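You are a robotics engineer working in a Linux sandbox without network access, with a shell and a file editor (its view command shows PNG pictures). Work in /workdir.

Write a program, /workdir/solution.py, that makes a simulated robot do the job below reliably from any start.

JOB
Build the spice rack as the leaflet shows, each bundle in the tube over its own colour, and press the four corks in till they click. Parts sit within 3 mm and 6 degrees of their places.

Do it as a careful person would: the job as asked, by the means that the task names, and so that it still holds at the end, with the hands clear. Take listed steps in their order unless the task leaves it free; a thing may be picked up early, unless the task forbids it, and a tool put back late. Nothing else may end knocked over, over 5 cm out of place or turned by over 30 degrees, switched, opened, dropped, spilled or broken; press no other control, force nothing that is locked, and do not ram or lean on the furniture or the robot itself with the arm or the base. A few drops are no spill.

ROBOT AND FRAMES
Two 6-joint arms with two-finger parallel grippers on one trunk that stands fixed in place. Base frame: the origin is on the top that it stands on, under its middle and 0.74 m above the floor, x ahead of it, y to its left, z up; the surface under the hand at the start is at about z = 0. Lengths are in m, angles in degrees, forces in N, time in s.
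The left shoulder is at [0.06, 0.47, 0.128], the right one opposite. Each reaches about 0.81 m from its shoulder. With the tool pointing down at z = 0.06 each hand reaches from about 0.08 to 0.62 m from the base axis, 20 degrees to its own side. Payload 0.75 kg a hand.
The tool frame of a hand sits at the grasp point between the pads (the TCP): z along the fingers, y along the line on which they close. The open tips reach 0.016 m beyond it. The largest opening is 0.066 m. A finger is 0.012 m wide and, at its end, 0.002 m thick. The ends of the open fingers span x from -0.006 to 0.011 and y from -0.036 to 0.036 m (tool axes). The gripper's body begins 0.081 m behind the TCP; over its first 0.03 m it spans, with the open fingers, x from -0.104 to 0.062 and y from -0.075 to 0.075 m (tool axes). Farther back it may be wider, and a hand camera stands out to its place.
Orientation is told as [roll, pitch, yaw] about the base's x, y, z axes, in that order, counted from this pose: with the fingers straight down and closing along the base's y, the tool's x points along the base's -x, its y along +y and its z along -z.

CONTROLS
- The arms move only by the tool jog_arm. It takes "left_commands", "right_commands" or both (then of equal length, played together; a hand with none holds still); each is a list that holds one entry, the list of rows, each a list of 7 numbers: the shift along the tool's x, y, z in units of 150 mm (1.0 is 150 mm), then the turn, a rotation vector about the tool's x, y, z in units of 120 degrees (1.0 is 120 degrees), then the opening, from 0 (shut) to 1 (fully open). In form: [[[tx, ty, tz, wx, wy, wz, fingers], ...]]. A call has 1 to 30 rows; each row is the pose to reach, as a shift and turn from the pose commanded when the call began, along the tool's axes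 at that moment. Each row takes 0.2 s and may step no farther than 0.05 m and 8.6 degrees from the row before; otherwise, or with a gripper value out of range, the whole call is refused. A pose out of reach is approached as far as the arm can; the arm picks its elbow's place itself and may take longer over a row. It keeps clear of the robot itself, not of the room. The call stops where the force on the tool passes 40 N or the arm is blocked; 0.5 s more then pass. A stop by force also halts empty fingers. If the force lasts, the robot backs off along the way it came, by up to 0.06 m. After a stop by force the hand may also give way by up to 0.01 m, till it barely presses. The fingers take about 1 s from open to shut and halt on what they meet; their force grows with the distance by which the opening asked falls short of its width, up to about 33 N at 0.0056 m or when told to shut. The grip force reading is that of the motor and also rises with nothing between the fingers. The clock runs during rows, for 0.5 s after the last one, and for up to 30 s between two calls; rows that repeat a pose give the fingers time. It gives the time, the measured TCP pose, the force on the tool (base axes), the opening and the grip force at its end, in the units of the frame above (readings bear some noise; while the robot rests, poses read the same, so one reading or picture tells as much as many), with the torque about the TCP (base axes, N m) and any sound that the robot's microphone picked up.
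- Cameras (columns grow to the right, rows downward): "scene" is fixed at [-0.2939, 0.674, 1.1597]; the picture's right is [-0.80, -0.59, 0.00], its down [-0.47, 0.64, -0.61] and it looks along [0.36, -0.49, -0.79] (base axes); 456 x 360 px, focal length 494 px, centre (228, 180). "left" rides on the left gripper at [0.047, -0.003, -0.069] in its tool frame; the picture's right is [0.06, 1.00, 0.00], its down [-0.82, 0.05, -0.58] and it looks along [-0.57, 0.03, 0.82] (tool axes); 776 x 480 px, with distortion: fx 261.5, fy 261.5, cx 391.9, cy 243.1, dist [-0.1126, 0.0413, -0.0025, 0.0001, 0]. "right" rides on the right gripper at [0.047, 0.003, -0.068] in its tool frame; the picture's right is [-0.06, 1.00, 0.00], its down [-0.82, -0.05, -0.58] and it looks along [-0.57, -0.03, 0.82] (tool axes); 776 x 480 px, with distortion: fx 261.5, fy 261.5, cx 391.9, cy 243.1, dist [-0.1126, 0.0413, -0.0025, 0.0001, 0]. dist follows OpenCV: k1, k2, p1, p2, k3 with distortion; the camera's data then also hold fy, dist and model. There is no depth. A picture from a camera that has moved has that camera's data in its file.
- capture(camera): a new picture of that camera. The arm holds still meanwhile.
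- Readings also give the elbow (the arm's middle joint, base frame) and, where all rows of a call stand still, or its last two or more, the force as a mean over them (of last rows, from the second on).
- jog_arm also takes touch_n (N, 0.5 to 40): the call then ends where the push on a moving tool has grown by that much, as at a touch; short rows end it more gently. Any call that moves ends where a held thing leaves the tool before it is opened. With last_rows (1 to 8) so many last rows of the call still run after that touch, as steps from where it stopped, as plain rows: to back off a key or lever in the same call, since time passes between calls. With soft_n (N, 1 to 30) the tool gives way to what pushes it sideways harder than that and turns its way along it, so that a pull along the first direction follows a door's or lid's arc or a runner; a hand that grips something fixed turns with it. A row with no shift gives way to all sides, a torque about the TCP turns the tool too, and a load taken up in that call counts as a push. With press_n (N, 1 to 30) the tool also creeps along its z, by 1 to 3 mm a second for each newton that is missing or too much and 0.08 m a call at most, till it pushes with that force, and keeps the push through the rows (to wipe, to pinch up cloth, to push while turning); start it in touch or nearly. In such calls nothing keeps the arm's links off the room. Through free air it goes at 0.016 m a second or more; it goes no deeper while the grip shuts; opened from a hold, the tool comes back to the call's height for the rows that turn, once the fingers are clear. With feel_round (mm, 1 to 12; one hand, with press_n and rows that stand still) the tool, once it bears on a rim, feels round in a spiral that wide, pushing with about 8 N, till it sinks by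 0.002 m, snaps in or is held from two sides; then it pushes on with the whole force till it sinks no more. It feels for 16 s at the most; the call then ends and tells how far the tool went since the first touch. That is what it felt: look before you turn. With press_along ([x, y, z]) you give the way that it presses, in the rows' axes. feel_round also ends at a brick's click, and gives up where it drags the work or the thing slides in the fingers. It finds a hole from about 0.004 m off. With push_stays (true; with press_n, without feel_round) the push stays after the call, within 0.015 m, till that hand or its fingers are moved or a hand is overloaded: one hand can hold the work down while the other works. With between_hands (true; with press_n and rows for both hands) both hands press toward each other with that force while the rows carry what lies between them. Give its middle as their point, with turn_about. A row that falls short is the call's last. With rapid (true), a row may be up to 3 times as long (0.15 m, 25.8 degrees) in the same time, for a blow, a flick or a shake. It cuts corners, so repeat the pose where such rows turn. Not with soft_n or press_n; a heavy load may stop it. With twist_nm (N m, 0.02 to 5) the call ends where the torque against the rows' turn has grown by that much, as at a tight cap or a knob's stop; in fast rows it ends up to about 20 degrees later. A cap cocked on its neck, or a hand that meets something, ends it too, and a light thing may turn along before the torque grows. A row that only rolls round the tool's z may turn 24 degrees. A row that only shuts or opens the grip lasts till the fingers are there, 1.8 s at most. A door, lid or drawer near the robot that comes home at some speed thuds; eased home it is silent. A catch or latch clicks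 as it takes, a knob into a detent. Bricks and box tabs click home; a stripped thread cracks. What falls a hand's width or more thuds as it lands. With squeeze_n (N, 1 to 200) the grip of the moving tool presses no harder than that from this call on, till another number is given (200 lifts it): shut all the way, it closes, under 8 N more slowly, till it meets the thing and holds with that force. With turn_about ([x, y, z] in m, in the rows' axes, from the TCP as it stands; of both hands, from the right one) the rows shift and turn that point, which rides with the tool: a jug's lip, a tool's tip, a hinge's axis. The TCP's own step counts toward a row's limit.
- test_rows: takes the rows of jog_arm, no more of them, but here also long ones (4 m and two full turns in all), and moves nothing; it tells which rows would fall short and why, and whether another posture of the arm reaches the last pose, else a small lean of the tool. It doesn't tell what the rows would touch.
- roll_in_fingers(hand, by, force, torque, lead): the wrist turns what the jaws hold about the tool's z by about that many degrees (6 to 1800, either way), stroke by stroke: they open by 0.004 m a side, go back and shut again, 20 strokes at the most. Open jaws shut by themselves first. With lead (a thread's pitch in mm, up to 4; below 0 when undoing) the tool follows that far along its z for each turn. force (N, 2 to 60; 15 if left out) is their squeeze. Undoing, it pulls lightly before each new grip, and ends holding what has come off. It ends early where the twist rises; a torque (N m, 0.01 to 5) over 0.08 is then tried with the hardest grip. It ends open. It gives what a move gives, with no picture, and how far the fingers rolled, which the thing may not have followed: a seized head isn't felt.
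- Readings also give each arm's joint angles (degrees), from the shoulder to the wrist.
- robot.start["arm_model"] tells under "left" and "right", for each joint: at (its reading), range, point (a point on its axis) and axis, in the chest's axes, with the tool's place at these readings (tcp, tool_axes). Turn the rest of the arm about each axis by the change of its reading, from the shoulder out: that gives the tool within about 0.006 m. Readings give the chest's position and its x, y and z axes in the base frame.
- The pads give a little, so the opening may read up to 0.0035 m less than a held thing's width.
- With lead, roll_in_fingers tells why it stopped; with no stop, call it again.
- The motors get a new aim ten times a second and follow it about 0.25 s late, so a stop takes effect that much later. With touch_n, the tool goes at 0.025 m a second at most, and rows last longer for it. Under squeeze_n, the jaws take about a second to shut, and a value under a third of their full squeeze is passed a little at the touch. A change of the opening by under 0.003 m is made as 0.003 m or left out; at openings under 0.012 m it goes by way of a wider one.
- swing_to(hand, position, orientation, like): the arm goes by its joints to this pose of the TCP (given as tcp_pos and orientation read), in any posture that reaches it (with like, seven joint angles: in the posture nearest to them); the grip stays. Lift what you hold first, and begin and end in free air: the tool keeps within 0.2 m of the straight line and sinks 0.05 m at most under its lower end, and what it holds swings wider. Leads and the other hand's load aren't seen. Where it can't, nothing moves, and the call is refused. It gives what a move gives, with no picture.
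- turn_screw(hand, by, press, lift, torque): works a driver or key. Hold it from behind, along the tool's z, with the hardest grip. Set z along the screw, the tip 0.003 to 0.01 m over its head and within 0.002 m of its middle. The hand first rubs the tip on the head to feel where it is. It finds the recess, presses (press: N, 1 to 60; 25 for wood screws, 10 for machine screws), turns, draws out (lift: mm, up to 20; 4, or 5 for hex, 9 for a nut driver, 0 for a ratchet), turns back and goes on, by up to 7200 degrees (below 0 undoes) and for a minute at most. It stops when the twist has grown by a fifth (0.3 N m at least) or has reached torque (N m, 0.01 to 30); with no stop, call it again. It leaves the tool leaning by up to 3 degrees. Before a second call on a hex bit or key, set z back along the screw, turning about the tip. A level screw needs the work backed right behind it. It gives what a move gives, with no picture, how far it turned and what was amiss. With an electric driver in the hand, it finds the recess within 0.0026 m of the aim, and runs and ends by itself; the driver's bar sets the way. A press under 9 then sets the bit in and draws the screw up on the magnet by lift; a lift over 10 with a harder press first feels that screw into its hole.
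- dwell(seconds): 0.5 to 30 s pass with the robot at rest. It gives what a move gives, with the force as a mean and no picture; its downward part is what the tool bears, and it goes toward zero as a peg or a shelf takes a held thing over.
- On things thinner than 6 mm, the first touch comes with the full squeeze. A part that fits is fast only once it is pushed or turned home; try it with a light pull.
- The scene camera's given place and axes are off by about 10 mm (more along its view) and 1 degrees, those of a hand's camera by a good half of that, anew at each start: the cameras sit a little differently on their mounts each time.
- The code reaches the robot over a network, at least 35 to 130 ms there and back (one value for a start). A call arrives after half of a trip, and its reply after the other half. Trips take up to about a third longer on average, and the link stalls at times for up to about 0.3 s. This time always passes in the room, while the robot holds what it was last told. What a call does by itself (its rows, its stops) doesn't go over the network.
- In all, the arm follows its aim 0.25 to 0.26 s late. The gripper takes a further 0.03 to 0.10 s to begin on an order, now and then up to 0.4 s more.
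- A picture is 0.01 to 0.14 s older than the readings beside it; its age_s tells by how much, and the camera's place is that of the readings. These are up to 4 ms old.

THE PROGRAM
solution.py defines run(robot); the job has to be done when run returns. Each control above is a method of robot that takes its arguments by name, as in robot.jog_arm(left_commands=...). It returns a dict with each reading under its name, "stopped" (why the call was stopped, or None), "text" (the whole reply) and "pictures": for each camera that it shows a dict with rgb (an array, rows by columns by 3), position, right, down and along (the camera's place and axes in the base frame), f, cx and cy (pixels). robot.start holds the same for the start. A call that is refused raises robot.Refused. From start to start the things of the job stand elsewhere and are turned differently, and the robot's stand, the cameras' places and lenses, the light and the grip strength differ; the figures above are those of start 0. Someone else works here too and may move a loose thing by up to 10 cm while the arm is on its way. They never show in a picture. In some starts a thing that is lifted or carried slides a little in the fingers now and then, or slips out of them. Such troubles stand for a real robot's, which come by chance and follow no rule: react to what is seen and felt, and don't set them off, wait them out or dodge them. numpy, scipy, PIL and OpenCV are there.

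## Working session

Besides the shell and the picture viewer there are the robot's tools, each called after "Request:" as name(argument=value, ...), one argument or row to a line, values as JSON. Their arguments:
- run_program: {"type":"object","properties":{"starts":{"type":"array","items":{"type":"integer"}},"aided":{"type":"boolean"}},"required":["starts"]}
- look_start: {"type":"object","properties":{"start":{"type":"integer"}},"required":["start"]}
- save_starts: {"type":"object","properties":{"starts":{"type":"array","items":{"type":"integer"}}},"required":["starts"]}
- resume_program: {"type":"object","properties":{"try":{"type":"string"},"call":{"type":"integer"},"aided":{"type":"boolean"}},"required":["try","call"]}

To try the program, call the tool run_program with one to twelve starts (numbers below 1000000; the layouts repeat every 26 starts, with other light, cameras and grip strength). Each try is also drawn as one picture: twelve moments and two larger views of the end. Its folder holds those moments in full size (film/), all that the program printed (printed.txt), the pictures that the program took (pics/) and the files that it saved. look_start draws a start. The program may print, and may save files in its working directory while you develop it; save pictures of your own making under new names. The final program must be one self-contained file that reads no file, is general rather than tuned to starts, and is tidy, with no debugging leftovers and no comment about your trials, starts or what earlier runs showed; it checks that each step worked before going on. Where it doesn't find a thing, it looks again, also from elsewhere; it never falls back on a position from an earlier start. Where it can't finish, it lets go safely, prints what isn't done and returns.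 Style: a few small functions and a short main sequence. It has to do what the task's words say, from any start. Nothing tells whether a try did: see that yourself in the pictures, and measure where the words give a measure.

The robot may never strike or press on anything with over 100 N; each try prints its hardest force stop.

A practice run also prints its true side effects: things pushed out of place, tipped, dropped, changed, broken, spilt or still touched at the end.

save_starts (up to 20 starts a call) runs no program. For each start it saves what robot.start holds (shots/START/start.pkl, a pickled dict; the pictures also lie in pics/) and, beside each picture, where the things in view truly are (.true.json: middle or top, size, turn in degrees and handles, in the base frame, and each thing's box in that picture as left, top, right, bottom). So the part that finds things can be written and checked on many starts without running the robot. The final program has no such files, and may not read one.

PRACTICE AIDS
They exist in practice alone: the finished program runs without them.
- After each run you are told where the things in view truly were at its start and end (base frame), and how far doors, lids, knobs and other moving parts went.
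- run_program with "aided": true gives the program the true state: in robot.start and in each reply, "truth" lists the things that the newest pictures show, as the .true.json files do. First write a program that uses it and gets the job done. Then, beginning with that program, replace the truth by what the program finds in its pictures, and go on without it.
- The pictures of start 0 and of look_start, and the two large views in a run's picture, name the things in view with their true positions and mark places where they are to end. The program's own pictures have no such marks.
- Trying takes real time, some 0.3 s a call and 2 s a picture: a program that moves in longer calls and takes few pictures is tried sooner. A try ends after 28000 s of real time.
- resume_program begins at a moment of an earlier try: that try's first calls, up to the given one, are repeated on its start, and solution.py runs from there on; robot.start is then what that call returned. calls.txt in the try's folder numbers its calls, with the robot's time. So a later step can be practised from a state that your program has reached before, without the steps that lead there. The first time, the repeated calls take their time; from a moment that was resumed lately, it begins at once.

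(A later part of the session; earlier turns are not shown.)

```bash
cd /workdir; wc -l src/*.py dbg/*.py; cat src/a_geom.py src/b_shapes.py
```

```text
  138 src/a_geom.py
  100 src/b_shapes.py
  218 src/c_vision.py
  195 src/d_arm.py
  106 src/e_world.py
  163 src/f_survey.py
  101 src/g_plan.py
  167 src/h_work.py
   48 src/i_job.py
   15 dbg/bands.py
   20 dbg/cal.py
   22 dbg/cal2.py
   33 dbg/feel.py
   83 dbg/log.py
   27 dbg/peck.py
   12 dbg/probe.py
    5 dbg/resume.py
   13 dbg/wander.py
 1466 total
"""Builds the spice rack: posts, rail, tubes, bundles, corks.

Both arms are first calibrated on the rack's foot. Each part is then found in the hand cameras,
picked up, measured in the grip by the other hand's camera, eased into its place and checked.
Poses are 4x4 matrices in the base frame, in metres; the shapes are written in millimetres.
"""
import contextlib
import copy
import itertools
from collections import namedtuple
from dataclasses import dataclass, replace

import cv2
import numpy as np
from scipy.ndimage import uniform_filter1d
from scipy.optimize import least_squares, linear_sum_assignment, nnls
from scipy.spatial import ConvexHull
from scipy.spatial.transform import Rotation

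X, Y, Z = np.eye(3)
DEG, MM = np.pi / 180, 1e-3
DOWN = np.diag([-1.0, 1.0, -1.0])
inv, norm = np.linalg.inv, np.linalg.norm


class Trouble(Exception):
    """A step did not work out."""


# ---------------------------------------------------------------- poses and solids

def rot(vector):
    return cv2.Rodrigues(np.array(vector, float))[0]


def rotvec(matrix):
    return Rotation.from_matrix(matrix[:3, :3]).as_rotvec()


def pose(rotation=np.eye(3), position=(0, 0, 0)):
    matrix = np.eye(4)
    matrix[:3, :3], matrix[:3, 3] = rotation, position
    return matrix


def shift(vector):
    return pose(position=vector)


def twist(six):
    return pose(rot(six[3:]), six[:3])


def flat(x, y, yaw):
    return pose(rot(Z * yaw), (x, y, 0))


def move(matrix, points):
    return np.asarray(points) @ matrix[:3, :3].T + matrix[:3, 3]


def unit(vector):
    return vector / (norm(vector, axis=-1, keepdims=True) + 1e-12)


def bearing(vector):
    return np.arctan2(vector[1], vector[0])


def blend(start, end, share):
    """The pose that lies this share of the way from start to end."""
    turned = rot(rotvec(end @ inv(start)) * share) @ start[:3, :3]
    return pose(turned, start[:3, 3] + (end - start)[:3, 3] * share)


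def leaning(azimuth, tilt, roll=0.0):
    """Tool axes with the fingers leaning out of the vertical toward the azimuth."""
    return rot(Z * azimuth) @ rot(-Y * tilt) @ DOWN @ rot(Z * roll)


def disc(radius, z, x=0, corners=24):
    angle = np.arange(corners) * 2 * np.pi / corners
    radius = radius * (1 + 3.3 / corners ** 2)
    return np.c_[x + radius * np.cos(angle), radius * np.sin(angle), np.full(corners, z)] * MM


def rod(radius, z0, z1, corners=24):
    return np.vstack([disc(radius, z0, 0, corners), disc(radius, z1, 0, corners)])


def rect(xs, ys, z):
    return np.array([[xs[i], ys[j], z] for i, j in ((0, 0), (1, 0), (1, 1), (0, 1))]) * MM


def box(xs, ys, zs):
    return np.vstack([rect(xs, ys, z) for z in zs])


class Hull:
    """Convex pieces, each spanned by two rings of corners: their planes and points on them."""

    def __init__(self, pieces, spacing=10):
        self.planes = np.array([self.faces(piece) for piece in pieces])
        self.skin = np.vstack([self.dots(piece, spacing * MM) for piece in pieces])

    @staticmethod
    def faces(piece):
        planes = np.unique(ConvexHull(piece).equations.round(6), axis=0)
        return np.resize(planes, (14, 4))

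    @staticmethod
    def dots(piece, spacing):
        def line(a, b, **options):
            return np.linspace(a, b, int(norm(b - a, axis=-1).max() / spacing) + 2, **options)

        low, high = np.split(piece, 2)
        rings = [*line(low, high), *((end + end.mean(0)) / 2 for end in (low, high))]
        points = np.vstack([line(a, b)[1:] for ring in rings
                            for a, b in zip(ring, np.roll(ring, 1, 0))])
        return points[np.unique((points / spacing * 1.5).round(), axis=0, return_index=True)[1]]


def planes_of(bodies):
    return np.concatenate([hull.planes @ inv(where) for hull, where in bodies])


def skin_of(bodies):
    return np.vstack([move(where, hull.skin) for hull, where in bodies])


def heights(planes, points):
    """How far each point lies outside each plane: pieces by planes by points."""
    points = np.c_[points, np.ones(len(points))].astype(np.float32)
    return (planes.reshape(-1, 4).astype(np.float32) @ points.T).reshape(len(planes), 14, -1)


def gap(bodies, planes):
    return float(heights(planes, skin_of(bodies)).max(1).min())


# ---------------------------------------------------------------- what the parts look like

# A paint is a colour relative to the table top's, as log red/green, log blue/green, log
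# brightness and thin-line darkness, and the change of colour to expect on entering its edge.
Paint = namedtuple("Paint", "mean spread edge")
DARKER, REDDER, YELLOWER = (-0.6, -0.6, -0.6), (1.4, -1.4, 0), (0.6, 0.6, -1.2)
BASALT = Paint((0.15, 0.10, -0.8, 0), (0.09, 0.07, 0.7, 9), None)
PIT = Paint((0.15, 0.08, -2.5, 0), (0.4, 0.4, 1.1, 9), DARKER)
LABEL = Paint((0.3, -0.6, -0.4, 0), (0.9, 0.45, 1.0, 9), None)
BORE = Paint(None, None, DARKER)
WOOD = Paint((0.70, -0.45, -1.0, 0), (0.2, 0.35, 0.8, 9), REDDER)
CORK_TAN = Paint((0.50, -0.44, -0.5, 0), (0.11, 0.17, 0.6, 9), REDDER)
BAND_TAN = Paint((0.39, -0.29, -0.3, 0), (0.12, 0.17, 0.6, 9), REDDER)
GLASS = Paint((0.03, 0.0, -0.2, 0.07), (0.08, 0.07, 0.7, 0.055), "line")
PAPER = Paint((0.15, 0.01, 0.25, 0), (0.08, 0.08, 0.45, 9), None)
BARE = Paint((0, 0, -0.1, 0), (0.06, 0.07, 0.7, 9), None)
SPICES = {
    "vanilla": Paint((0.33, -0.03, -1.7, 0), (0.2, 0.2, 0.8, 9), DARKER),
    "cinnamon": Paint((0.73, -0.52, -1.0, 0), (0.25, 0.4, 0.9, 9), REDDER),
    "lemongrass": Paint((-0.07, -0.78, -0.7, 0), (0.17, 0.42, 0.9, 9), YELLOWER),
    "vetiver": Paint((0.28, -0.34, -0.35, 0), (0.09, 0.15, 0.8, 9), YELLOWER),
}

SOCKETS, POST_HOLES = (-69, -23, 23, 69), (-110, 110)
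LABELS = [rect((x - 17, x + 17), (-39, -25), 33) for x in SOCKETS]

# look: painted pieces, the foremost first; rests: the ways it may lie on the table; sure: the
# least match from above and the least outline fit that count as seeing it; holds: the points
# to take it by; width: across the fingers; reversible: either end may lead.
@dataclass(eq=False)
class Kind:
    name: str
    look: list
    hull: Hull
    rests: list
    sure: tuple
    holds: list = ()
    width: float = 0
    reversible: bool = False


def lying(anchor, radius):
    return pose(rot(Y * np.pi / 2), np.array([-anchor, 0, radius]) * MM)


def holes(socket, post, z):
    return [disc(socket, z, x) for x in SOCKETS] + [disc(post, z, x) for x in POST_HOLES]


FOOT = Kind("foot", [(PIT, holes(13.4, 7.2, 33)), (LABEL, LABELS),
                     (BASALT, [box((-130, 130), (-42, 42), (3, 33))])],
            Hull([box((-130, 130), (-42, 42), (0, 33))]), [np.eye(4)], (0.3, 0.65))
BOARD = np.vstack([rect((0, 1), (-210, 210), 5), rect((149, 150), (-210, 210), 266)])
LEAFLET = Kind("leaflet", [(PAPER, [BOARD])],
               Hull([np.vstack([rect((-6, 190), (-213, 213), 0), rect((145, 160), (-213, 213), 270)])]),
               [np.eye(4)], (0.15, 0.5))
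LEAFLET_EDGE = replace(LEAFLET, look=[(PAPER, [rect((0, 16), (-210, 210), 0)]),
                                      (BARE, [rect((-20, -2), (-210, 210), 0)])])
RAIL = Kind("rail", [(BORE, holes(13.7, 7.5, 15)), (WOOD, [box((-130, 130), (-23, 23), (0, 15))])],
            Hull([box((-130, 130), (-23, 23), (0, 15))]), [np.eye(4)], (0.42, 0.5),
            [(x, 0, 7.5) for x in (0, -23, 23, -46, 46)], 46 * MM)
POST = Kind("post", [(WOOD, [rod(10.4, 20, 80), rod(6.9, 0, 100)])],
            Hull([rod(10.5, 20, 80, 12), rod(7, 0, 100, 12)]), [lying(50, 10.5)], (0.42, 0.5),
            [(0, 0, 62), (0, 0, 69)], 21 * MM, True)
TUBE = Kind("tube", [(BAND_TAN, [rod(13.3, 128, 140)]), (GLASS, [rod(11.3, 3, 160)])],
            Hull([rod(13, 0, 160, 12)]), [lying(134, 13)], (0.21, 0.1),
            [(0, 0, 118), (0, 0, 146)], 26 * MM)
CORK = Kind("cork", [(CORK_TAN, [rod(14.4, 12, 25.5), np.vstack([disc(9, 0), disc(10.2, 12)])])],
            Hull([rod(14.5, 12, 26, 12), rod(10, 0, 12, 12)]), [np.eye(4)], (0.5, 0.35),
            [(0, 0, 24)], 29 * MM)
BUNDLES = {name: Kind(name + " bundle", [(paint, [rod(7, 0, 136)])], Hull([rod(8, 0, 136, 12)]),
                      [lying(68, 8)], (0.35, 0.2), [(0, 0, 122)], 16 * MM, True)
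           for name, paint in SPICES.items()}
KIT = [(RAIL, 1), (POST, 2), (CORK, 4), *((kind, 1) for kind in BUNDLES.values()), (TUBE, 4)]

FINGER = Hull([np.vstack([rect((-6, 6), (0, 2), 16), rect((-38, 38), (0, 26), -50)]),
               box((-35, 35), (0, 26), (-76, -50))], 7)
HAND = Hull([box((-38, 32), (-77, 77), (-103, -73)), box((30, 64), (-18, 18), (-120, -62)),
             box((-110, -30), (-27, 27), (-135, -86)), rod(38, -235, -100, 8)], 18)
FOREARM = Hull([rod(38, -30, 270, 8)], 35)
ARM_BASE = Hull([rod(100, -128, -70, 12), rod(58, -70, 100, 12)], 50)
TRUNK = Hull([rod(55, 0, 70, 12), rod(35, 70, 900, 12)], 200)
UNSEEN = Hull([box((0, 900), (-900, 900), (0, 35)),
               np.vstack([rect((470, 900), (-400, 400), 0), rect((620, 900), (-400, 400), 270)])], 2000)
TABLE = Hull([box((-2000, 2000), (-2000, 2000), (-500, 0))], 4000)


class Part:
    def __init__(self, kind, where, home=False):
        self.kind, self.pose, self.home = kind, where, home

    @property
    def body(self):
        return self.kind.hull, self.pose

    @property
    def middle(self):
        return move(self.pose, self.kind.hull.skin.mean(0))
```

```bash
cd /workdir; cat src/c_vision.py
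```

```text
# ---------------------------------------------------------------- seeing

def remap(image, pixels):
    pixels = pixels.astype(np.float32)
    return cv2.remap(image, pixels[..., 0], pixels[..., 1], cv2.INTER_LINEAR,
                     borderMode=cv2.BORDER_REPLICATE)


class View:
    """A hand camera's picture, the camera's pose, and the planes of what blocks its sight."""

    def __init__(self, picture, camera, blocks, table_colour=None):
        self.camera, self.eye, self.blocks = camera, camera[:3, 3], blocks
        self.focal = np.array([picture["f"], picture["fy"]])
        self.centre, self.lens = np.array([picture["cx"], picture["cy"]]), picture["dist"]
        self.rgb = cv2.GaussianBlur(picture["rgb"].astype(np.float32), (0, 0), 0.7) + 6
        self.table_colour = self.commonest() if table_colour is None else table_colour
        self.rgb *= 130 / self.table_colour

    def commonest(self):
        """The table's colour: the commonest among the bright spots where the table is."""
        spots = np.mgrid[0.08:0.55:0.01, -0.5:0.5:0.01, 0:1].reshape(3, -1).T
        colours = remap(self.rgb, self.pixel(spots[self.sees(spots)])[None])[0]
        colours = colours[colours[:, 1] > np.percentile(colours[:, 1], 30)]
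        redness = colours[:, 0] / colours[:, 1]
        return np.median(colours[redness < np.percentile(redness, 20) + 0.03], 0)

    def behind(self, bodies):
        """The same view, with these bodies in its way too."""
        view = copy.copy(self)
        view.blocks = np.concatenate([self.blocks, *(planes_of([body]) for body in bodies)])
        return view

    def pixel(self, points):
        local = (points - self.eye) @ self.camera[:3, :3]
        x, y = (local[..., i] / np.maximum(local[..., 2], 1e-3) for i in (0, 1))
        k1, k2, p1, p2, _ = self.lens
        r = np.minimum(x * x + y * y, 4)
        scale = 1 + r * (k1 + r * k2)
        return np.stack([x * scale + 2 * p1 * x * y + p2 * (r + 2 * x * x),
                         y * scale + 2 * p2 * x * y + p1 * (r + 2 * y * y)], -1) * self.focal + self.centre

    def sees(self, points):
        inside = (abs(self.pixel(points) - self.centre) < self.centre - 12).all(1)
        return inside & in_sight(self.eye, points, self.blocks)

    def contour(self, piece):
        """Points along a convex piece's silhouette, their pixels and outward normals."""
        local = (piece - self.eye) @ self.camera[:3, :3]
        depth = np.maximum(local[:, 2:], 0.012)
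        flatly = local[:, :2] / depth
        order = cv2.convexHull(flatly.astype(np.float32), returnPoints=False)[:, 0]
        order = np.r_[order, order[0]]
        run = np.r_[0, np.cumsum(norm(np.diff(flatly[order], axis=0), axis=1))]
        count = int(np.clip(run[-1] * self.focal[0] / 2.5, 8, 500))
        at = np.interp((np.arange(count) + 0.5) * run[-1] / count, run, np.arange(len(run)))
        a, b, share = order[at.astype(int)], order[at.astype(int) + 1], (at % 1)[:, None]
        wa, wb = (1 - share) / depth[a], share / depth[b]
        points = (piece[a] * wa + piece[b] * wb) / (wa + wb)
        pixels = self.pixel(points)
        along = self.pixel(points + 1e-3 * (piece[b] - piece[a])) - pixels
        return points, pixels, unit(along[:, ::-1] * (1, -1))

    def outline(self, look, where):
        """The visible edges of a part at this pose, piece by piece."""
        def free(mask, pixels):
            return remap(mask, pixels[None])[0] < 128

        cover, edges = np.zeros(self.rgb.shape[:2], np.uint8), []
        for paint, pieces in look:
            contours, before = [self.contour(move(where, piece)) for piece in pieces], cover.copy()
            for _, pixels, _ in contours:
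                cv2.fillPoly(cover, [np.clip(pixels * 8, -1e5, 1e5).astype(np.int32)], 255, shift=3)
            for points, pixels, normals in contours:
                ok = free(cover, pixels + 2 * normals) & free(before, pixels - 2 * normals)
                ok &= self.sees(points)
                if ok.sum() > 2:
                    edges.append((paint, points[ok], pixels[ok], normals[ok]))
        return edges

    def strength(self, paint, pixels, normals, offsets):
        """How well the paint's edge shows at each of these offsets along the normals."""
        def colour(extra):
            return remap(self.rgb, pixels[:, None] + (offsets + extra)[:, None] * normals[:, None])

        if paint.edge == "line":
            dip = np.minimum(colour(-2.5), colour(2.5)).mean(2) - colour(0).mean(2)
            return 4 * uniform_filter1d(np.clip(dip, -6, 6), 11, axis=0)
        step = colour(-1) - colour(1)
        return uniform_filter1d(norm(step, axis=2) if paint.edge is None else step @ paint.edge, 3, axis=0)

    def edges(self, look, where, span):
        """Rows of: outline point, its pixel shift per metre, offset to the edge found, weight."""
        rows, offsets = [np.zeros((0, 8))], np.arange(-span, span + 0.1, 0.5)
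        for paint, points, pixels, normals in self.outline(look, where):
            strength = self.strength(paint, pixels, normals, offsets)
            best = (strength * np.exp(-0.5 * (offsets / span) ** 2)).argmax(1).clip(1, len(offsets) - 2)
            a, b, c = (strength[np.arange(len(best)), best + i] for i in (-1, 0, 1))
            offset = offsets[best] + 0.25 * np.clip((a - c) / np.minimum(a - 2 * b + c, -1e-6), -2, 2)
            nudged = self.pixel(points[:, None] + 1e-5 * np.eye(3)) - pixels[:, None]
            slope = (nudged * normals[:, None]).sum(2) / 1e-5
            rows.append(np.c_[points, slope, offset, np.clip(b / 12 - 0.3, 0, 1)])
        return np.vstack(rows)


def in_sight(eye, points, planes):
    """Which of the points no convex piece hides from the eye."""
    start, end = heights(planes, eye[None]), heights(planes, points)
    near = ~((start > 0) & (end > 0)).any(1).all(1) & (start > 0).any((1, 2))
    start, end = start[near], end[near]
    crossing = start / np.where(start == end, 1e-9, start - end)
    enter = np.where(start > 0, np.where(end > 0, 2, crossing), 0).max(1)
    leave = np.where((start <= 0) & (end > 0), crossing, 1).min(1)
    return (enter >= leave).all(0)


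Fit = namedtuple("Fit", "pose score cover")


def fit(views, look, guess, spread, frame=None, spans=(6, 4, 3, 2, 2), start=(0,) * 6):
    """Moves the guess till its outline lies on the pictures' edges.

    spread: the expected error in mm and degrees, along and about the axes of the frame.
    The score is the share of the outline that found its edge."""
    frame = shift(guess[:3, 3]) if frame is None else frame
    prior = np.diag(1 / (np.array(spread) * np.repeat([MM, DEG], 3)) ** 2)
    error = np.array(start, float)
    for span in spans:
        where = frame @ twist(error) @ inv(frame) @ guess
        rows = np.vstack([view.edges(look, where, span) for view in views])
        slope = rows[:, 3:6] @ frame[:3, :3]
        slope = np.c_[slope, np.cross(move(inv(frame), rows[:, :3]) - error[:3], slope)]
        wanted = rows[:, 6] + slope @ error
        for tolerance in np.geomspace(span, max(span / 5, 0.4), 6):
            weight = rows[:, 7] / (1 + ((wanted - slope @ error) / tolerance) ** 2) ** 2
            stiffness = slope.T @ (slope * weight[:, None]) + prior
            error = np.linalg.solve(stiffness, slope.T @ (weight * wanted))
    score = (rows[:, 7] * (abs(wanted - slope @ error) < 0.9)).sum() / max(len(rows), 30)
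    return Fit(frame @ twist(error) @ inv(frame) @ guess, score, inv(stiffness))


CELL = 0.002


class Map:
    """The views' colours laid out on a level plane, seen from above."""

    def __init__(self, views, height, low, high):
        self.low = np.array(low[:2])
        xs, ys = (np.arange(a, b, CELL) for a, b in zip(low[:2], high[:2]))
        spots = np.stack(np.meshgrid(xs, ys, [height]), -1)[:, :, 0]
        total, weights = 0, 1e-12
        for view in views:
            coarse = spots[::3, ::3]
            seen = view.sees(coarse.reshape(-1, 3)).reshape(coarse.shape[:2])
            seen = seen.repeat(3, 0).repeat(3, 1)[:len(ys), :len(xs)]
            ray = view.eye - spots
            weight = seen * (ray[..., 2] / norm(ray, axis=2)) ** 12 / ray[..., 2] ** 2
            total = total + weight[..., None] * remap(colour_measures(view.rgb), view.pixel(spots))
            weights = weights + weight
        self.colours, self.seen = total / weights[..., None], (weights > 1e-3).astype(np.float32)

    def erase(self, part):
        corners = (skin_of([part.body])[:, :2] - self.low) / CELL
        cv2.fillConvexPoly(self.seen, cv2.convexHull(corners.round().astype(np.int32)), 0)

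    def matches(self, look, rest):
        """For each cell the best match of the part's top view, and the turn that gives it."""
        painted = [None if paint.mean is None else likeness(self.colours, paint) * self.seen
                   for paint, _ in look]
        radius = max(norm(move(rest, piece)[:, :2], axis=1).max() for _, pieces in look for piece in pieces)
        size, best, turns = int(radius / CELL) + 5, np.full(self.seen.shape, -1.0), np.zeros(self.seen.shape)
        for yaw in np.arange(0, 2 * np.pi, max(3 * DEG, 0.005 / radius)):
            cover, scores = np.zeros((2 * size + 1,) * 2, np.uint8), []
            for (paint, pieces), image in zip(look, painted):
                inside = top_view(paint, [move(flat(0, 0, yaw) @ rest, piece) for piece in pieces], size)
                inside, cover = inside & ~cover, cover | inside
                if image is not None:
                    rim = cv2.dilate(inside, np.ones((5, 5))) & ~inside
                    stencil = inside / inside.sum() - rim / rim.sum()
                    scores.append(cv2.filter2D(image, -1, stencil, borderType=cv2.BORDER_CONSTANT))
            score = np.maximum(scores, 0).prod(0) ** (1 / len(scores))
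            turns[score > best], best = yaw, np.maximum(best, score)
        return best, turns

    def candidates(self, kind, count):
        """Likely poses of a part on the table, the best first."""
        found = []
        for rest in kind.rests:
            best, turns = self.matches(kind.look, rest)
            rows, columns = np.nonzero((best == cv2.dilate(best, np.ones((11, 11)))) & (best > 0.15))
            found += [(best[r, c], flat(*(self.low + CELL * np.array([c, r])), turns[r, c]) @ rest)
                      for r, c in zip(rows, columns)]
        return sorted(found, key=lambda item: -item[0])[:count]


def colour_measures(rgb):
    logs = np.log(rgb / 130)
    bright = logs.mean(2)
    dip = cv2.morphologyEx(bright, cv2.MORPH_BLACKHAT, np.ones((5, 5)))
    return np.dstack([logs[..., 0] - logs[..., 1], logs[..., 2] - logs[..., 1], bright, dip])


def likeness(colours, paint):
    return (1 / (1 + (((colours - paint.mean) / paint.spread) ** 2).sum(-1) ** 2)).astype(np.float32)


def top_view(paint, pieces, size):
    mask = np.zeros((2 * size + 1,) * 2, np.uint8)
    for piece in pieces:
        corners = cv2.convexHull(((piece[:, :2] / CELL + size) * 8).astype(np.int32))
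        if paint.edge == "line":
            cv2.polylines(mask, [corners], True, 1, 2, shift=3)
        else:
            cv2.fillConvexPoly(mask, corners, 1, shift=3)
    return mask
```

```bash
cd /workdir; cat src/d_arm.py src/e_world.py
```

```text
# ---------------------------------------------------------------- the arms

WIDE_OPEN = 0.066
# For each joint: how much the upper arm, forearm and hand weigh on it; and in degrees its
# friction, its further friction for each metre of that lever, and its sag for each metre.
BURDEN = np.array([[0, 0, 0], [1, 0.75, 0.25], [0, 1, 0.4], [0, 0, 1], [0, 0, 1], [0, 0, 0]])
FRICTION, LOAD_FRICTION, SAG = np.array([[0.15, 0.46, 0.37, 0.13, 0.24, 0.17],
                                         [0, 1.64, 0.13, 0.56, 0.15, 0],
                                         [0, 3.36, 1.23, 2.31, 1.09, 0]]) * DEG


def camera_pose(picture):
    axes = np.c_[picture["right"], picture["down"], picture["along"]]
    return pose(Rotation.from_matrix(axes).as_matrix(), picture["position"])


class Arm:
    """One arm's kinematics and moves. Joints and poses are the true ones, as calibrated."""

    def __init__(self, robot, side):
        model = robot.start["arm_model"][side]
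        self.robot, self.side, self.partner = robot, side, None
        self.signs = np.array([-1, 1, 1, -1, 1, -1]) if side == "left" else np.ones(6)
        self.limits = np.sort([self.radians(ends) for ends in np.transpose(model["range"])], axis=0)
        spans = np.diff([*np.array(model["point"])[[1, 3, 5]], model["tcp"]], axis=0)
        waist, shoulder = self.radians(model["at"])[:2]
        self.shoulder = np.add(model["point"][1], robot.start["chest position"])
        self.links = norm(spans, axis=1)
        self.bend = np.arctan2(spans[0] @ rot(Z * waist) @ X, spans[0, 2]) - shoulder
        self.errors = np.zeros(12)
        self.load, self.grip, self.opening, self.table_colour = None, None, WIDE_OPEN, None
        self.note(robot.start)
        self.aim, self.trim = self.read, 0
        self.mount = inv(self.forward(self.read)) @ camera_pose(robot.start["pictures"][side])

    def radians(self, angles):
        return np.delete(angles, 2) * self.signs * DEG

    def note(self, reply):
        axes = Rotation.from_euler("xyz", reply[self.side + "_orientation"], degrees=True).as_matrix()
        rough = self.radians(reply[self.side + "_joint angles"])
        fine = self.postures(pose(axes @ DOWN, reply[self.side + "_tcp_pos"]), -1)
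        self.read = next((q for q in fine if abs(q - rough).max() < DEG), rough)
        self.width, self.reply = reply[self.side + "_width"], reply

    def call(self, control, **arguments):
        reply = getattr(self.robot, control)(**arguments)
        self.note(reply)
        self.partner.note(reply)

    def forearm(self, q):
        waist = rot(Z * q[0])
        elbow = self.shoulder + waist @ rot(Y * (q[1] + self.bend)) @ Z * self.links[0]
        return pose(waist @ rot(Y * (q[1] + q[2])), elbow)

    def forward(self, q):
        wrist = pose(rot(Z * q[3]) @ rot(Y * q[4]) @ rot(Z * q[5]), Z * self.links[1])
        return self.forearm(q) @ wrist @ shift(Z * self.links[2])

    def postures(self, tool, margin=4 * DEG):
        """The sets of joint angles that give this tool pose."""
        upper, fore, hand = self.links
        wrist = tool[:3, 3] - tool[:3, 2] * hand - self.shoulder
        cosine = (wrist @ wrist - upper ** 2 - fore ** 2) / (2 * upper * fore)
        if abs(cosine) >= 1:
            return []
        elbow, waist = np.arccos(cosine), bearing(wrist)
        lift = np.arccos(wrist[2] / norm(wrist)) - np.arctan2(fore * np.sin(elbow), upper + fore * cosine)
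        rest = (rot(Z * waist) @ rot(Y * (lift + elbow))).T @ tool[:3, :3]
        both = np.array([[waist, lift - self.bend, elbow + self.bend, bearing(way * rest[:, 2]),
                          way * np.arccos(np.clip(rest[2, 2], -1, 1)),
                          np.arctan2(way * rest[2, 1], -way * rest[2, 0])] for way in (1, -1)])
        return [q for q in both if (q > self.limits[0] + margin).all() and (q < self.limits[1] - margin).all()]

    def follow(self, tool, q, margin=DEG):
        """The posture for this tool pose that continues posture q, if there is one."""
        return next((new for new in self.postures(tool, margin) if abs(new - q).max() < 60 * DEG), None)

    def camera(self, read, errors=None):
        """The camera's pose at these joint readings. errors: six joint offsets, six of the mount."""
        errors = self.errors if errors is None else errors
        return self.forward(read + errors[:6]) @ self.mount @ twist(errors[6:])

    def command(self, q, way):
        """The aim that brings the soft joints to q, each coming forward (way 1) or back (-1)."""
        fore, tool = self.forearm(q), self.forward(q)
        links = [fore[:3, 3] - self.shoulder, fore[:3, 2] * self.links[1], tool[:3, 2] * self.links[2]]
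        axes = [Z, fore[:3, 1], fore[:3, 1], fore[:3, 2], fore[:3, :3] @ rot(Z * q[3]) @ Y, tool[:3, 2]]
        lever = (np.cross(Z, BURDEN @ links) * axes).sum(1)
        return q - self.errors[:6] + self.trim + way * (FRICTION + LOAD_FRICTION * abs(lever)) - SAG * lever

    @property
    def q(self):
        return self.read + self.errors[:6]

    @property
    def tool(self):
        return self.forward(self.q)

    @property
    def held(self):
        return self.tool @ inv(self.grip)

    def fingers(self, tool, opening):
        return [(FINGER, tool @ pose(rot(Z * turn)) @ shift(Y * opening / 2)) for turn in (0, np.pi)]

    def limbs(self, q):
        return [(HAND, self.forward(q)), (FOREARM, self.forearm(q))]

    def bodies(self, q):
        """The arm in this posture, with what it holds."""
        tool = self.forward(q)
        held = [(self.load.kind.hull, tool @ inv(self.grip))] if self.load else []
        return self.fingers(tool, self.width) + self.limbs(q) + held

    def aims(self, path):
        """What to command so that the joints pass through these postures."""
        steps = np.diff([self.q, *path], axis=0) / (0.06 * DEG)
        ways = itertools.accumulate(steps, lambda way, step: np.clip(way + step, -1, 1), initial=0)
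        return [self.command(q, way) for q, way in zip(path, list(ways)[1:])]

    def stages(self, start, end):
        """Cuts a move of the joints into swings in which the tool goes fairly straight."""
        tips = np.array([self.forward(q)[:3, 3] for q in np.linspace(start, end, 7)])
        straight = norm(tips - np.linspace(tips[0], tips[-1], 7), axis=1).max() < 0.12
        if straight and tips[:, 2].min() > min(tips[[0, -1], 2]) - 0.03 and abs(end - start).max() < 150 * DEG:
            return [end]
        cuts = [start + (end - start) * share for share in (0.5, 0.35, 0.65)]
        cut = max(cuts, key=lambda q: min(abs(q[4]), 15 * DEG))
        return self.stages(start, cut) + self.stages(cut, end)

    def swing(self, q):
        """Goes by the joints to this posture. Tells whether the robot took the order."""
        self.trim = 0
        aim = self.aims([q])[0]
        tool = self.forward(aim)
        angles = Rotation.from_matrix(tool[:3, :3] @ DOWN).as_euler("xyz", degrees=True)
        try:
            self.call("swing_to", hand=self.side, position=tool[:3, 3].tolist(), orientation=angles.tolist(),
                      like=np.insert(aim * self.signs / DEG, 2, 0).tolist())
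        except self.robot.Refused:
            return False
        self.aim = aim
        if self.reply["stopped"] or abs(self.q - q).max() > 8 * DEG:
            self.aim = self.read
            raise Trouble(f"the {self.side} arm was stopped on its way")
        return True

    def jog(self, aims, **options):
        steps = [inv(self.forward(self.aim)) @ self.forward(aim) for aim in aims]
        rows = [[*(step[:3, 3] / 0.15), *(rotvec(step) / (120 * DEG)), self.opening / WIDE_OPEN]
                for step in steps]
        self.call("jog_arm", **{self.side + "_commands": [np.array(rows).tolist()]}, **options)
        self.aim = self.read if self.reply["stopped"] or "press_n" in options else aims[-1]

    def glide(self, goal, pace=0.008):
        """Moves the tool along a straight line."""
        start, path = self.tool, [self.q]
        length = max(norm((goal - start)[:3, 3]) / pace, norm(rotvec(goal @ inv(start))) / (3 * DEG))
        for share in np.linspace(0, 1, int(np.clip(length + 1, 2, 30)) + 1)[1:]:
            path.append(self.follow(blend(start, goal, share), path[-1]))
            if path[-1] is None:
                raise Trouble(f"the {self.side} arm cannot reach along there")
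        try:
            self.jog(self.aims(path[1:]))
        except self.robot.Refused as refusal:
            raise Trouble(f"the {self.side} arm cannot glide there: {refusal}") from refusal

    def steer(self, goal, tolerance=0.0012, tries=3, pace=0.004):
        """Glides through free air to the goal, again and again till the tool is close to it."""
        for _ in range(tries):
            self.glide(goal, pace)
            self.trim = self.trim + 0.3 * (self.follow(goal, self.q) - self.q)
            if norm((self.tool - goal)[:3, 3] * (1, 1, 0.5)) < tolerance:
                break

    def stir(self, goal, radius):
        """Takes the held part to its goal in small criss-cross strokes, which spare the stiff shoulder."""
        def spot(q):
            off = inv(goal) @ self.forward(q) @ inv(self.grip)
            return np.r_[off[:3, 3], rotvec(off) * norm(self.load.kind.hull.skin[:, :2], axis=1).max()]

        end, rows = self.follow(goal @ self.grip, self.q), np.arange(1, 31)
        slopes = np.transpose([(spot(end + tiny) - spot(end)) * 1e5 for tiny in np.eye(6) / 1e5])
        sideways = np.linalg.pinv(slopes * (1, 0, 1, 1, 1, 1), 1e-3)[:, :2]
        strokes = radius * np.sin(rows * np.pi / 3) * [np.cos(rows * np.pi / 14), np.sin(rows * np.pi / 14)]
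        shares = np.interp(rows, (0, 3, 30), (0, 0.45, 1))[:, None]
        self.jog(self.aims(self.q + (end - self.q) * shares + (sideways @ strokes).T))

    def open_to(self, width, **options):
        if width != self.opening:
            self.opening = width
            self.jog([self.aim], **options)


# ---------------------------------------------------------------- moving about and looking

SIGHT_LINE = 12 * DEG


class World:
    """The arms, what is known to be on the table, and safe ways among it all."""

    def __init__(self, robot):
        self.robot, self.arms = robot, [Arm(robot, side) for side in ("left", "right")]
        self.arms[0].partner, self.arms[1].partner = self.arms[::-1]
        self.fixed = [(TRUNK, np.eye(4))] + [(ARM_BASE, shift(arm.shoulder)) for arm in self.arms]
        self.unseen = [(UNSEEN, np.eye(4))]
        self.parts, self.foot, self.sightings, self.built = [], None, [], {}
        self.chance = np.random.default_rng(0)

    def things(self, *without):
        held = [arm.load for arm in self.arms]
        return self.fixed + [part.body for part in self.parts if part not in (*without, *held)]

    def obstacles(self, arm):
        other = arm.partner
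        return planes_of(self.things() + self.unseen + other.bodies(other.q) + [(TABLE, np.eye(4))])

    def detours(self, arm, goal):
        """Lists of postures to go by: none, then over either end, then ever more at random."""
        def over(q):
            return [arm.follow(shift(Z * height) @ arm.forward(q), q) if height else q for height in (0, 0.05, 0.1, 0.16)]

        for a, b in sorted(itertools.product(range(4), repeat=2), key=sum):
            yield [over(arm.q)[a]] * (a > 0) + [over(goal)[b]] * (b > 0)
        for spread in np.linspace(0.4, 2, 100):
            noise = self.chance.normal((0, -0.2, -0.1, 0, 0, 0), (0.2, 0.2, 0.2, 0.3, 0.4, 0.4), (3, 6)) * spread
            vias = np.clip(np.linspace(arm.q, goal, 3) + noise, *(arm.limits + [[0.1], [-0.1]]))
            yield from ([vias[1]], [vias[0], vias[2]])

    def clear_way(self, arm, stops, planes, margin=0.03):
        """Whether the way by these postures has room all round; near its ends, as much as there."""
        def room(q):
            return gap(arm.bodies(q), planes)

        ends = [(q, room(q) - 0.003) for q in (stops[0], stops[-1])]
        way = np.vstack([np.linspace(a, b, int(abs(b - a) @ [40, 40, 35, 15, 20, 10]) + 3)[1:]
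                         for a, b in zip(stops, stops[1:])])
        return all(room(q) > min(margin, *(there + margin * abs(q - end).max() for end, there in ends))
                   for q in self.chance.permutation(way))

    def routes(self, arm, goal):
        planes = self.obstacles(arm)
        for margin in (0.03, 0.015):
            for vias in self.detours(arm, goal):
                stops = [arm.q, *vias, goal]
                if all(q is not None and abs(q[4]) > 14 * DEG for q in vias) \
                        and self.clear_way(arm, stops, planes, margin):
                    yield [q for leg in zip(stops, stops[1:]) for q in arm.stages(*leg)]

    def travel(self, arm, goal):
        for attempt in range(5):
            stops = next(itertools.islice(self.routes(arm, goal), attempt, None), None)
            if stops is None:
                break
            if all(arm.swing(q) for q in stops):
                return
        raise Trouble(f"the {arm.side} arm finds no free way")

    def postures(self, arm, tools):
        """The postures for these tool poses that have room and keep the wrist well bent."""
        planes = self.obstacles(arm)
        for tool in tools:
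            for q in sorted(arm.postures(tool), key=lambda q: abs(q[3])):
                if abs(q[4]) > 15 * DEG and gap(arm.bodies(q), planes) > 0.025:
                    yield q

    def reach(self, arm, postures):
        """Goes to the first of these postures that there is a way to. Tells whether there was one."""
        for q in itertools.islice(postures, 6):
            with contextlib.suppress(Trouble):
                self.travel(arm, q)
                return True
        return False

    def park(self, arm):
        side = np.sign(arm.shoulder[1])
        tools = [pose(DOWN, (0.25, side * y, z)) for y in (0.4, 0.5) for z in (0.25, 0.32)]
        if norm((arm.tool - tools[0])[:3]) > 0.1:
            self.reach(arm, self.postures(arm, tools))

    def view(self, arm):
        """A new picture from this hand."""
        return self.view_of(arm, self.robot.capture(camera=arm.side)["pictures"][arm.side])

    def view_of(self, arm, picture):
        other = arm.partner
        hands = planes_of(arm.fingers(arm.tool, arm.width) + other.bodies(other.q)[:4])
        hands[..., 3] -= 0.007 if self.unseen else 0.002
        view = View(picture, arm.camera(arm.read), hands, arm.table_colour)
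        view.arm, view.read = arm, arm.read
        return view


def looking(arm, point, azimuth, slant, distance, roll=0):
    """The tool pose from which the hand's camera looks at the point."""
    axes = leaning(azimuth, slant, roll)
    return pose(axes @ rot(Y * SIGHT_LINE), point - axes[:, 2] * distance) @ shift(-arm.mount[:3, 3])
```

```bash
cd /workdir; cat src/f_survey.py src/g_plan.py
```

```text
# ---------------------------------------------------------------- calibrating and finding

Sighting = namedtuple("Sighting", "view part found")
ERROR_SPREAD = np.repeat([0.02, 0.06, 0.006, 0.01], 3)
TABLE_CORNERS = (0.03, -0.62), (0.7, 0.62)
LOOSELY, ON_TABLE = (20, 20, 20, 4, 4, 4), (6, 6, 0.3, 0.1, 0.1, 4)
WIDE_SPANS = (12, 8, 6, 4, 3, 2, 2)
SURVEY = [(0.2, 0.12), (0.37, 0.12), (0.48, 0.32), (0.34, 0.35), (0.2, 0.38)]
SURVEY_MORE = [(0.14, 0.22), (0.28, 0.0), (0.42, 0.02), (0.42, 0.22), (0.5, 0.45), (0.33, 0.52)]


def adjust(world):
    """Fits both arms' errors and the sighted parts' places to all sightings. Gives the misfits."""
    parts = list(dict.fromkeys(sighting.part for sighting in world.sightings))
    floor = np.diag([2e-4] * 3 + [1e-3] * 3) ** 2
    weights = [inv(np.linalg.cholesky(4 * sighting.found.cover + floor)) for sighting in world.sightings]

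    def unpack(values):
        places = [shift(part.pose[:3, 3]) @ flat(*step) @ pose(part.pose[:3, :3])
                  for part, step in zip(parts, values[24:].reshape(-1, 3))]
        return dict(zip(world.arms, values[:24].reshape(2, 12))), dict(zip(parts, places))

    def misfits(values):
        errors, places = unpack(values)
        rows = [values[:24] / np.tile(ERROR_SPREAD, 2), values[24:]]
        for (view, part, found), weight in zip(world.sightings, weights):
            expected = view.camera @ inv(view.arm.camera(view.read, errors[view.arm])) @ places[part]
            rows.append(weight @ np.r_[(expected - found.pose)[:3, 3], rotvec(expected @ inv(found.pose))])
        return np.concatenate(rows)

    start = np.r_[world.arms[0].errors, world.arms[1].errors, np.zeros(3 * len(parts))]
    best = least_squares(misfits, start, x_scale=1e-3, loss="soft_l1", f_scale=2, ftol=1e-3, max_nfev=15)
    errors, places = unpack(best.x)
    for arm in world.arms:
        arm.errors = errors[arm]
    for part in parts:
        part.pose = places[part]
    return abs(best.fun[len(start):]).reshape(-1, 6).max(1)


def sight(view, part):
    """Fits the part in this one picture, beginning where the present calibration expects it."""
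    guess = view.camera @ inv(view.arm.camera(view.read)) @ part.pose
    return Sighting(view, part, fit([view], part.kind.look, guess, LOOSELY, spans=(3, 2, 2)))


def spot_foot(view, guess=None):
    """The foot as this one picture shows it, if it does."""
    fits = [fit([view], FOOT.look, guess, LOOSELY, spans=spans)
            for spans in (WIDE_SPANS, WIDE_SPANS[3:]) if guess is not None]
    if all(found.score < 0.8 for found in fits):
        corners = TABLE_CORNERS if guess is None else (guess[:3, 3] - 0.22, guess[:3, 3] + 0.22)
        fits += [fit([view], FOOT.look, where, LOOSELY, spans=WIDE_SPANS)
                 for _, where in Map([view], 0.033, *corners).candidates(FOOT, 2)]
    return max((found for found in fits if found.score > 0.65), key=lambda found: found.score, default=None)


def tour(world, spots):
    """Pictures from each hand over these spots of its side of the table."""
    for arm in world.arms:
        world.park(arm.partner)
        for x, y in spots:
            tools = [pose(DOWN, (x, y * np.sign(arm.shoulder[1]), z)) for z in (0.22, 0.27, 0.31)]
            if world.reach(arm, world.postures(arm, tools)):
                yield world.view(arm)


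def find_foot(world):
    for view in tour(world, [(0.26, 0.02), *SURVEY]):
        if found := spot_foot(view):
            return Part(FOOT, flat(*found.pose[:2, 3], bearing(found.pose[:, 0])), True)
    raise Trouble("the foot is nowhere to be seen")


def orbit(world, arm, count):
    """Sights the foot from postures as unlike as can be, refining the calibration with each."""
    def apart(q, others):
        return min(norm((q - other) * (1, 2, 1, 0.5, 1, 0.3)) for other in others)

    world.park(arm.partner)
    top, used = move(world.foot.pose, Z * 0.033), []
    left = list(world.postures(arm, [
        looking(arm, top, azimuth * DEG, slant * DEG, distance, roll) for azimuth in range(0, 360, 30)
        for slant, distance in ((15, 0.22), (35, 0.2), (45, 0.26), (55, 0.2)) for roll in (0, np.pi)]))
    for _ in range(min(len(left), count + 5)):
        left.sort(key=lambda q: apart(q, used) if used else -apart(q, [arm.q]))
        if len(used) < count and world.reach(arm, [left.pop()]):
            view = world.view(arm)
            if found := spot_foot(view, world.foot.pose):
                world.sightings.append(Sighting(view, world.foot, found))
                used.append(arm.q)
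                adjust(world)


def calibrate(world):
    """Calibrates both arms on the foot; all over again if the sightings disagree."""
    for _ in range(4):
        world.sightings = []
        for arm in world.arms:
            arm.errors = np.zeros(12)
        world.foot = find_foot(world)
        for arm, count in zip(world.arms * 2, (9, 9, 1)):
            orbit(world, arm, count)
        world.sightings = [sight(view, part) for view, part, _ in world.sightings]
        scores = [[found.score for view, _, found in world.sightings if view.arm is arm] for arm in world.arms]
        if all(len(some) >= 6 and min(some) > 0.55 for some in scores) and np.median(adjust(world)) < 4:
            world.parts = [world.foot]
            return
    raise Trouble("the arms could not be calibrated")


def nearest_views(views, part, count):
    worth = {view: view.sees(skin_of([part.body])).mean() / norm(view.eye - part.middle) ** 2 for view in views}
    return [view for view in sorted(views, key=worth.get, reverse=True)[:count] if worth[view] > 2]


def find(chart, views, kind, count, known):
    """Up to count parts of this kind, the clearest first, that keep clear of the known ones."""
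    found = []
    for match, guess in chart.candidates(kind, 2 * count + 3):
        part = Part(kind, guess)
        near = nearest_views(views, part, 2)
        if len(found) < count and match > kind.sure[0] and near:
            part.pose, score, _ = fit(near, kind.look, guess, ON_TABLE, shift(part.middle))
            others = planes_of([other.body for other in known + found])
            if score > kind.sure[1] and gap([part.body], others) > -0.005:
                found.append(part)
                chart.erase(part)
    return found


def find_leaflet(chart, views):
    fits = [fit(views, LEAFLET.look, guess, (15, 15, 1, 0.1, 2, 3), spans=WIDE_SPANS)
            for _, guess in chart.candidates(LEAFLET_EDGE, 6) if guess[0, 0] > 0.7]
    best = max(fits, key=lambda found: found.score, default=None)
    return [Part(LEAFLET, best.pose, True)] if best and best.score > LEAFLET.sure[1] else []


def survey(world):
    """Looks the table over and notes where the loose parts lie; from more spots if any is missing."""
    views = []
    for spots in (SURVEY, SURVEY_MORE):
        views += tour(world, spots)
        fixed = [part for part in world.parts if part.home]
        clear = [view.behind([part.body for part in fixed if part.kind is not LEAFLET]) for view in views]
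        chart, loose, missing = Map(clear, 0.012, *TABLE_CORNERS), [], 0
        if not any(part.kind is LEAFLET for part in fixed):
            leaflet = find_leaflet(chart, clear)
            fixed, missing = fixed + leaflet, not leaflet
        for kind, count in KIT:
            count -= sum(part.kind is kind for part in fixed)
            found = find(chart, clear, kind, count, fixed + loose) if count else []
            loose, missing = loose + found, missing + count - len(found)
        world.parts = fixed + loose
        if not missing:
            break
    if any(part.kind is LEAFLET for part in world.parts):
        world.unseen = []
    for arm in world.arms:
        if colours := [view.table_colour for view in views if view.arm is arm]:
            arm.table_colour = np.median(colours, 0)


# ---------------------------------------------------------------- planning a transfer

# A seat: where a part is let go, in the foot's frame, and the gates on its way down to there.
Seat = namedtuple("Seat", "kind x z gates")
# A gate: how far above the seat the part meets it, and its rims as (part, point of that part).
Gate = namedtuple("Gate", "height rims")
# A plan: the part's pose as taken, the tool in the part's frame, the fingers' opening, the
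# posture above the part, and the part's pose when let go.
Plan = namedtuple("Plan", "cost arm part lying grip opening above goal")
TILTS = np.array([-20, 0, 15, 30, 45]) * DEG
RISE, HOVER, BACK_OFF = 0.06, 0.035, 0.035


def grasps(part):
    """Ways to take a part where it lies, as (the part's pose, the tool's pose)."""
    kind = part.kind
    turned = shift(part.middle) @ flat(0, 0, np.pi) @ shift(-part.middle) @ part.pose
    for lying in [part.pose, turned][:1 + (kind.reversible or kind is RAIL)]:
        if kind is RAIL:
            ways = [(bearing(lying[:, 0]), tilt) for tilt in TILTS[1:]]
        elif abs(lying[2, 2]) < 0.5:
            ways = [(bearing(-lying[:, 2]), tilt) for tilt in TILTS]
        else:
            ways = itertools.product(np.arange(0, 360, 30) * DEG, TILTS[1:])
        for (azimuth, tilt), hold, roll in itertools.product(ways, kind.holds, (0, np.pi)):
            point, axes = move(lying, np.array(hold) * MM), leaning(azimuth, tilt, roll)
            lowest = point[2] - 0.016 * np.cos(tilt) - 0.006 * abs(np.sin(tilt))
            yield lying, pose(axes, point - axes[:, 2] * max(0.0015 - lowest, 0) / np.cos(tilt))


def strain(arm, tools):
    """The easiest way to pass through these tool poses without a change of posture: cost, postures."""
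    options = [(np.inf, None)]
    for q in arm.postures(tools[0]):
        path = [q]
        for tool in tools[1:]:
            path.append(None if path[-1] is None else arm.follow(tool, path[-1], 4 * DEG))
        if path[-1] is not None and abs(np.array(path)[:, 4]).min() > 14 * DEG:
            qs = np.array(path) / DEG
            limit = np.minimum(qs - arm.limits[0] / DEG, arm.limits[1] / DEG - qs).min()
            cost = sum(max(0, 1 - have / want) * 4 for have, want in
                       ((limit, 12), (abs(qs[:, 4]).min(), 35), (qs[:, 2].min(), 45)))
            options.append((cost + abs(qs[:, 3]).max() / 150, path))
    return min(options, key=lambda option: option[0])


def crowding(arm, path, opening, planes):
    """A cost for how close the open fingers and the arm come to things in these postures."""
    with_table = np.concatenate([planes, planes_of([(TABLE, np.eye(4))])])
    room = min(min(gap(arm.fingers(arm.forward(q), opening), planes), gap(arm.limbs(q), with_table) - 0.012)
               for q in path)
    return np.inf if room < 0.001 else 0.012 / min(room, 0.012) - 1


def pick_options(world, arm, part):
    planes = planes_of(world.things(part))
    for lying, tool in grasps(part):
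        cost, path = strain(arm, [shift(Z * RISE) @ tool, tool])
        if path:
            crowd, spare = min((crowding(arm, path[1:], part.kind.width + 2 * spare, planes) + 0.008 / spare, spare)
                               for spare in (0.003, 0.005, 0.008))
            cost += crowd + abs(part.kind.holds[0][0] - move(inv(lying), tool[:3, 3])[0] / MM) / 30 * (part.kind is RAIL)
            if cost < np.inf:
                yield Plan(cost, arm, part, lying, inv(lying) @ tool, part.kind.width + 2 * spare, path[0], None)


def release_opening(kind):
    return kind.width + 0.008


def best_plan(world, options, goals, entry):
    """The cheapest of the options together with one of the goals, if any can be done."""
    best, planes = None, planes_of(world.things())
    trials = []
    for option, goal in itertools.product(options, goals):
        tool = goal @ option.grip
        cost, path = strain(option.arm, [shift(Z * (entry + HOVER)) @ tool, tool, tool @ shift(-Z * BACK_OFF)])
        if path:
            trials.append((option.cost + cost + 2 * max(tool[2, 2], 0), option, goal, path))
    for cost, option, goal, path in sorted(trials, key=lambda trial: trial[0]):
        if best and cost >= best.cost:
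            break
        cost += crowding(option.arm, path, release_opening(option.part.kind), planes)
        if cost < (best.cost if best else np.inf):
            best = option._replace(cost=cost, goal=goal)
    return best


def seat_poses(world, seat):
    turns = (0, 180) if seat.kind is RAIL else range(0, 360, 15)
    return [world.foot.pose @ shift(np.array([seat.x, 0, seat.z]) * MM) @ flat(0, 0, turn * DEG) for turn in turns]


def plan_transfer(world, seat):
    """The best way to bring some loose part of the right kind to the seat."""
    options = [option for part in world.parts if part.kind is seat.kind and not part.home
               for arm in world.arms for option in pick_options(world, arm, part)]
    options = sorted(options, key=lambda option: option.cost)[:250]
    return best_plan(world, options, seat_poses(world, seat), seat.gates[0].height)
```

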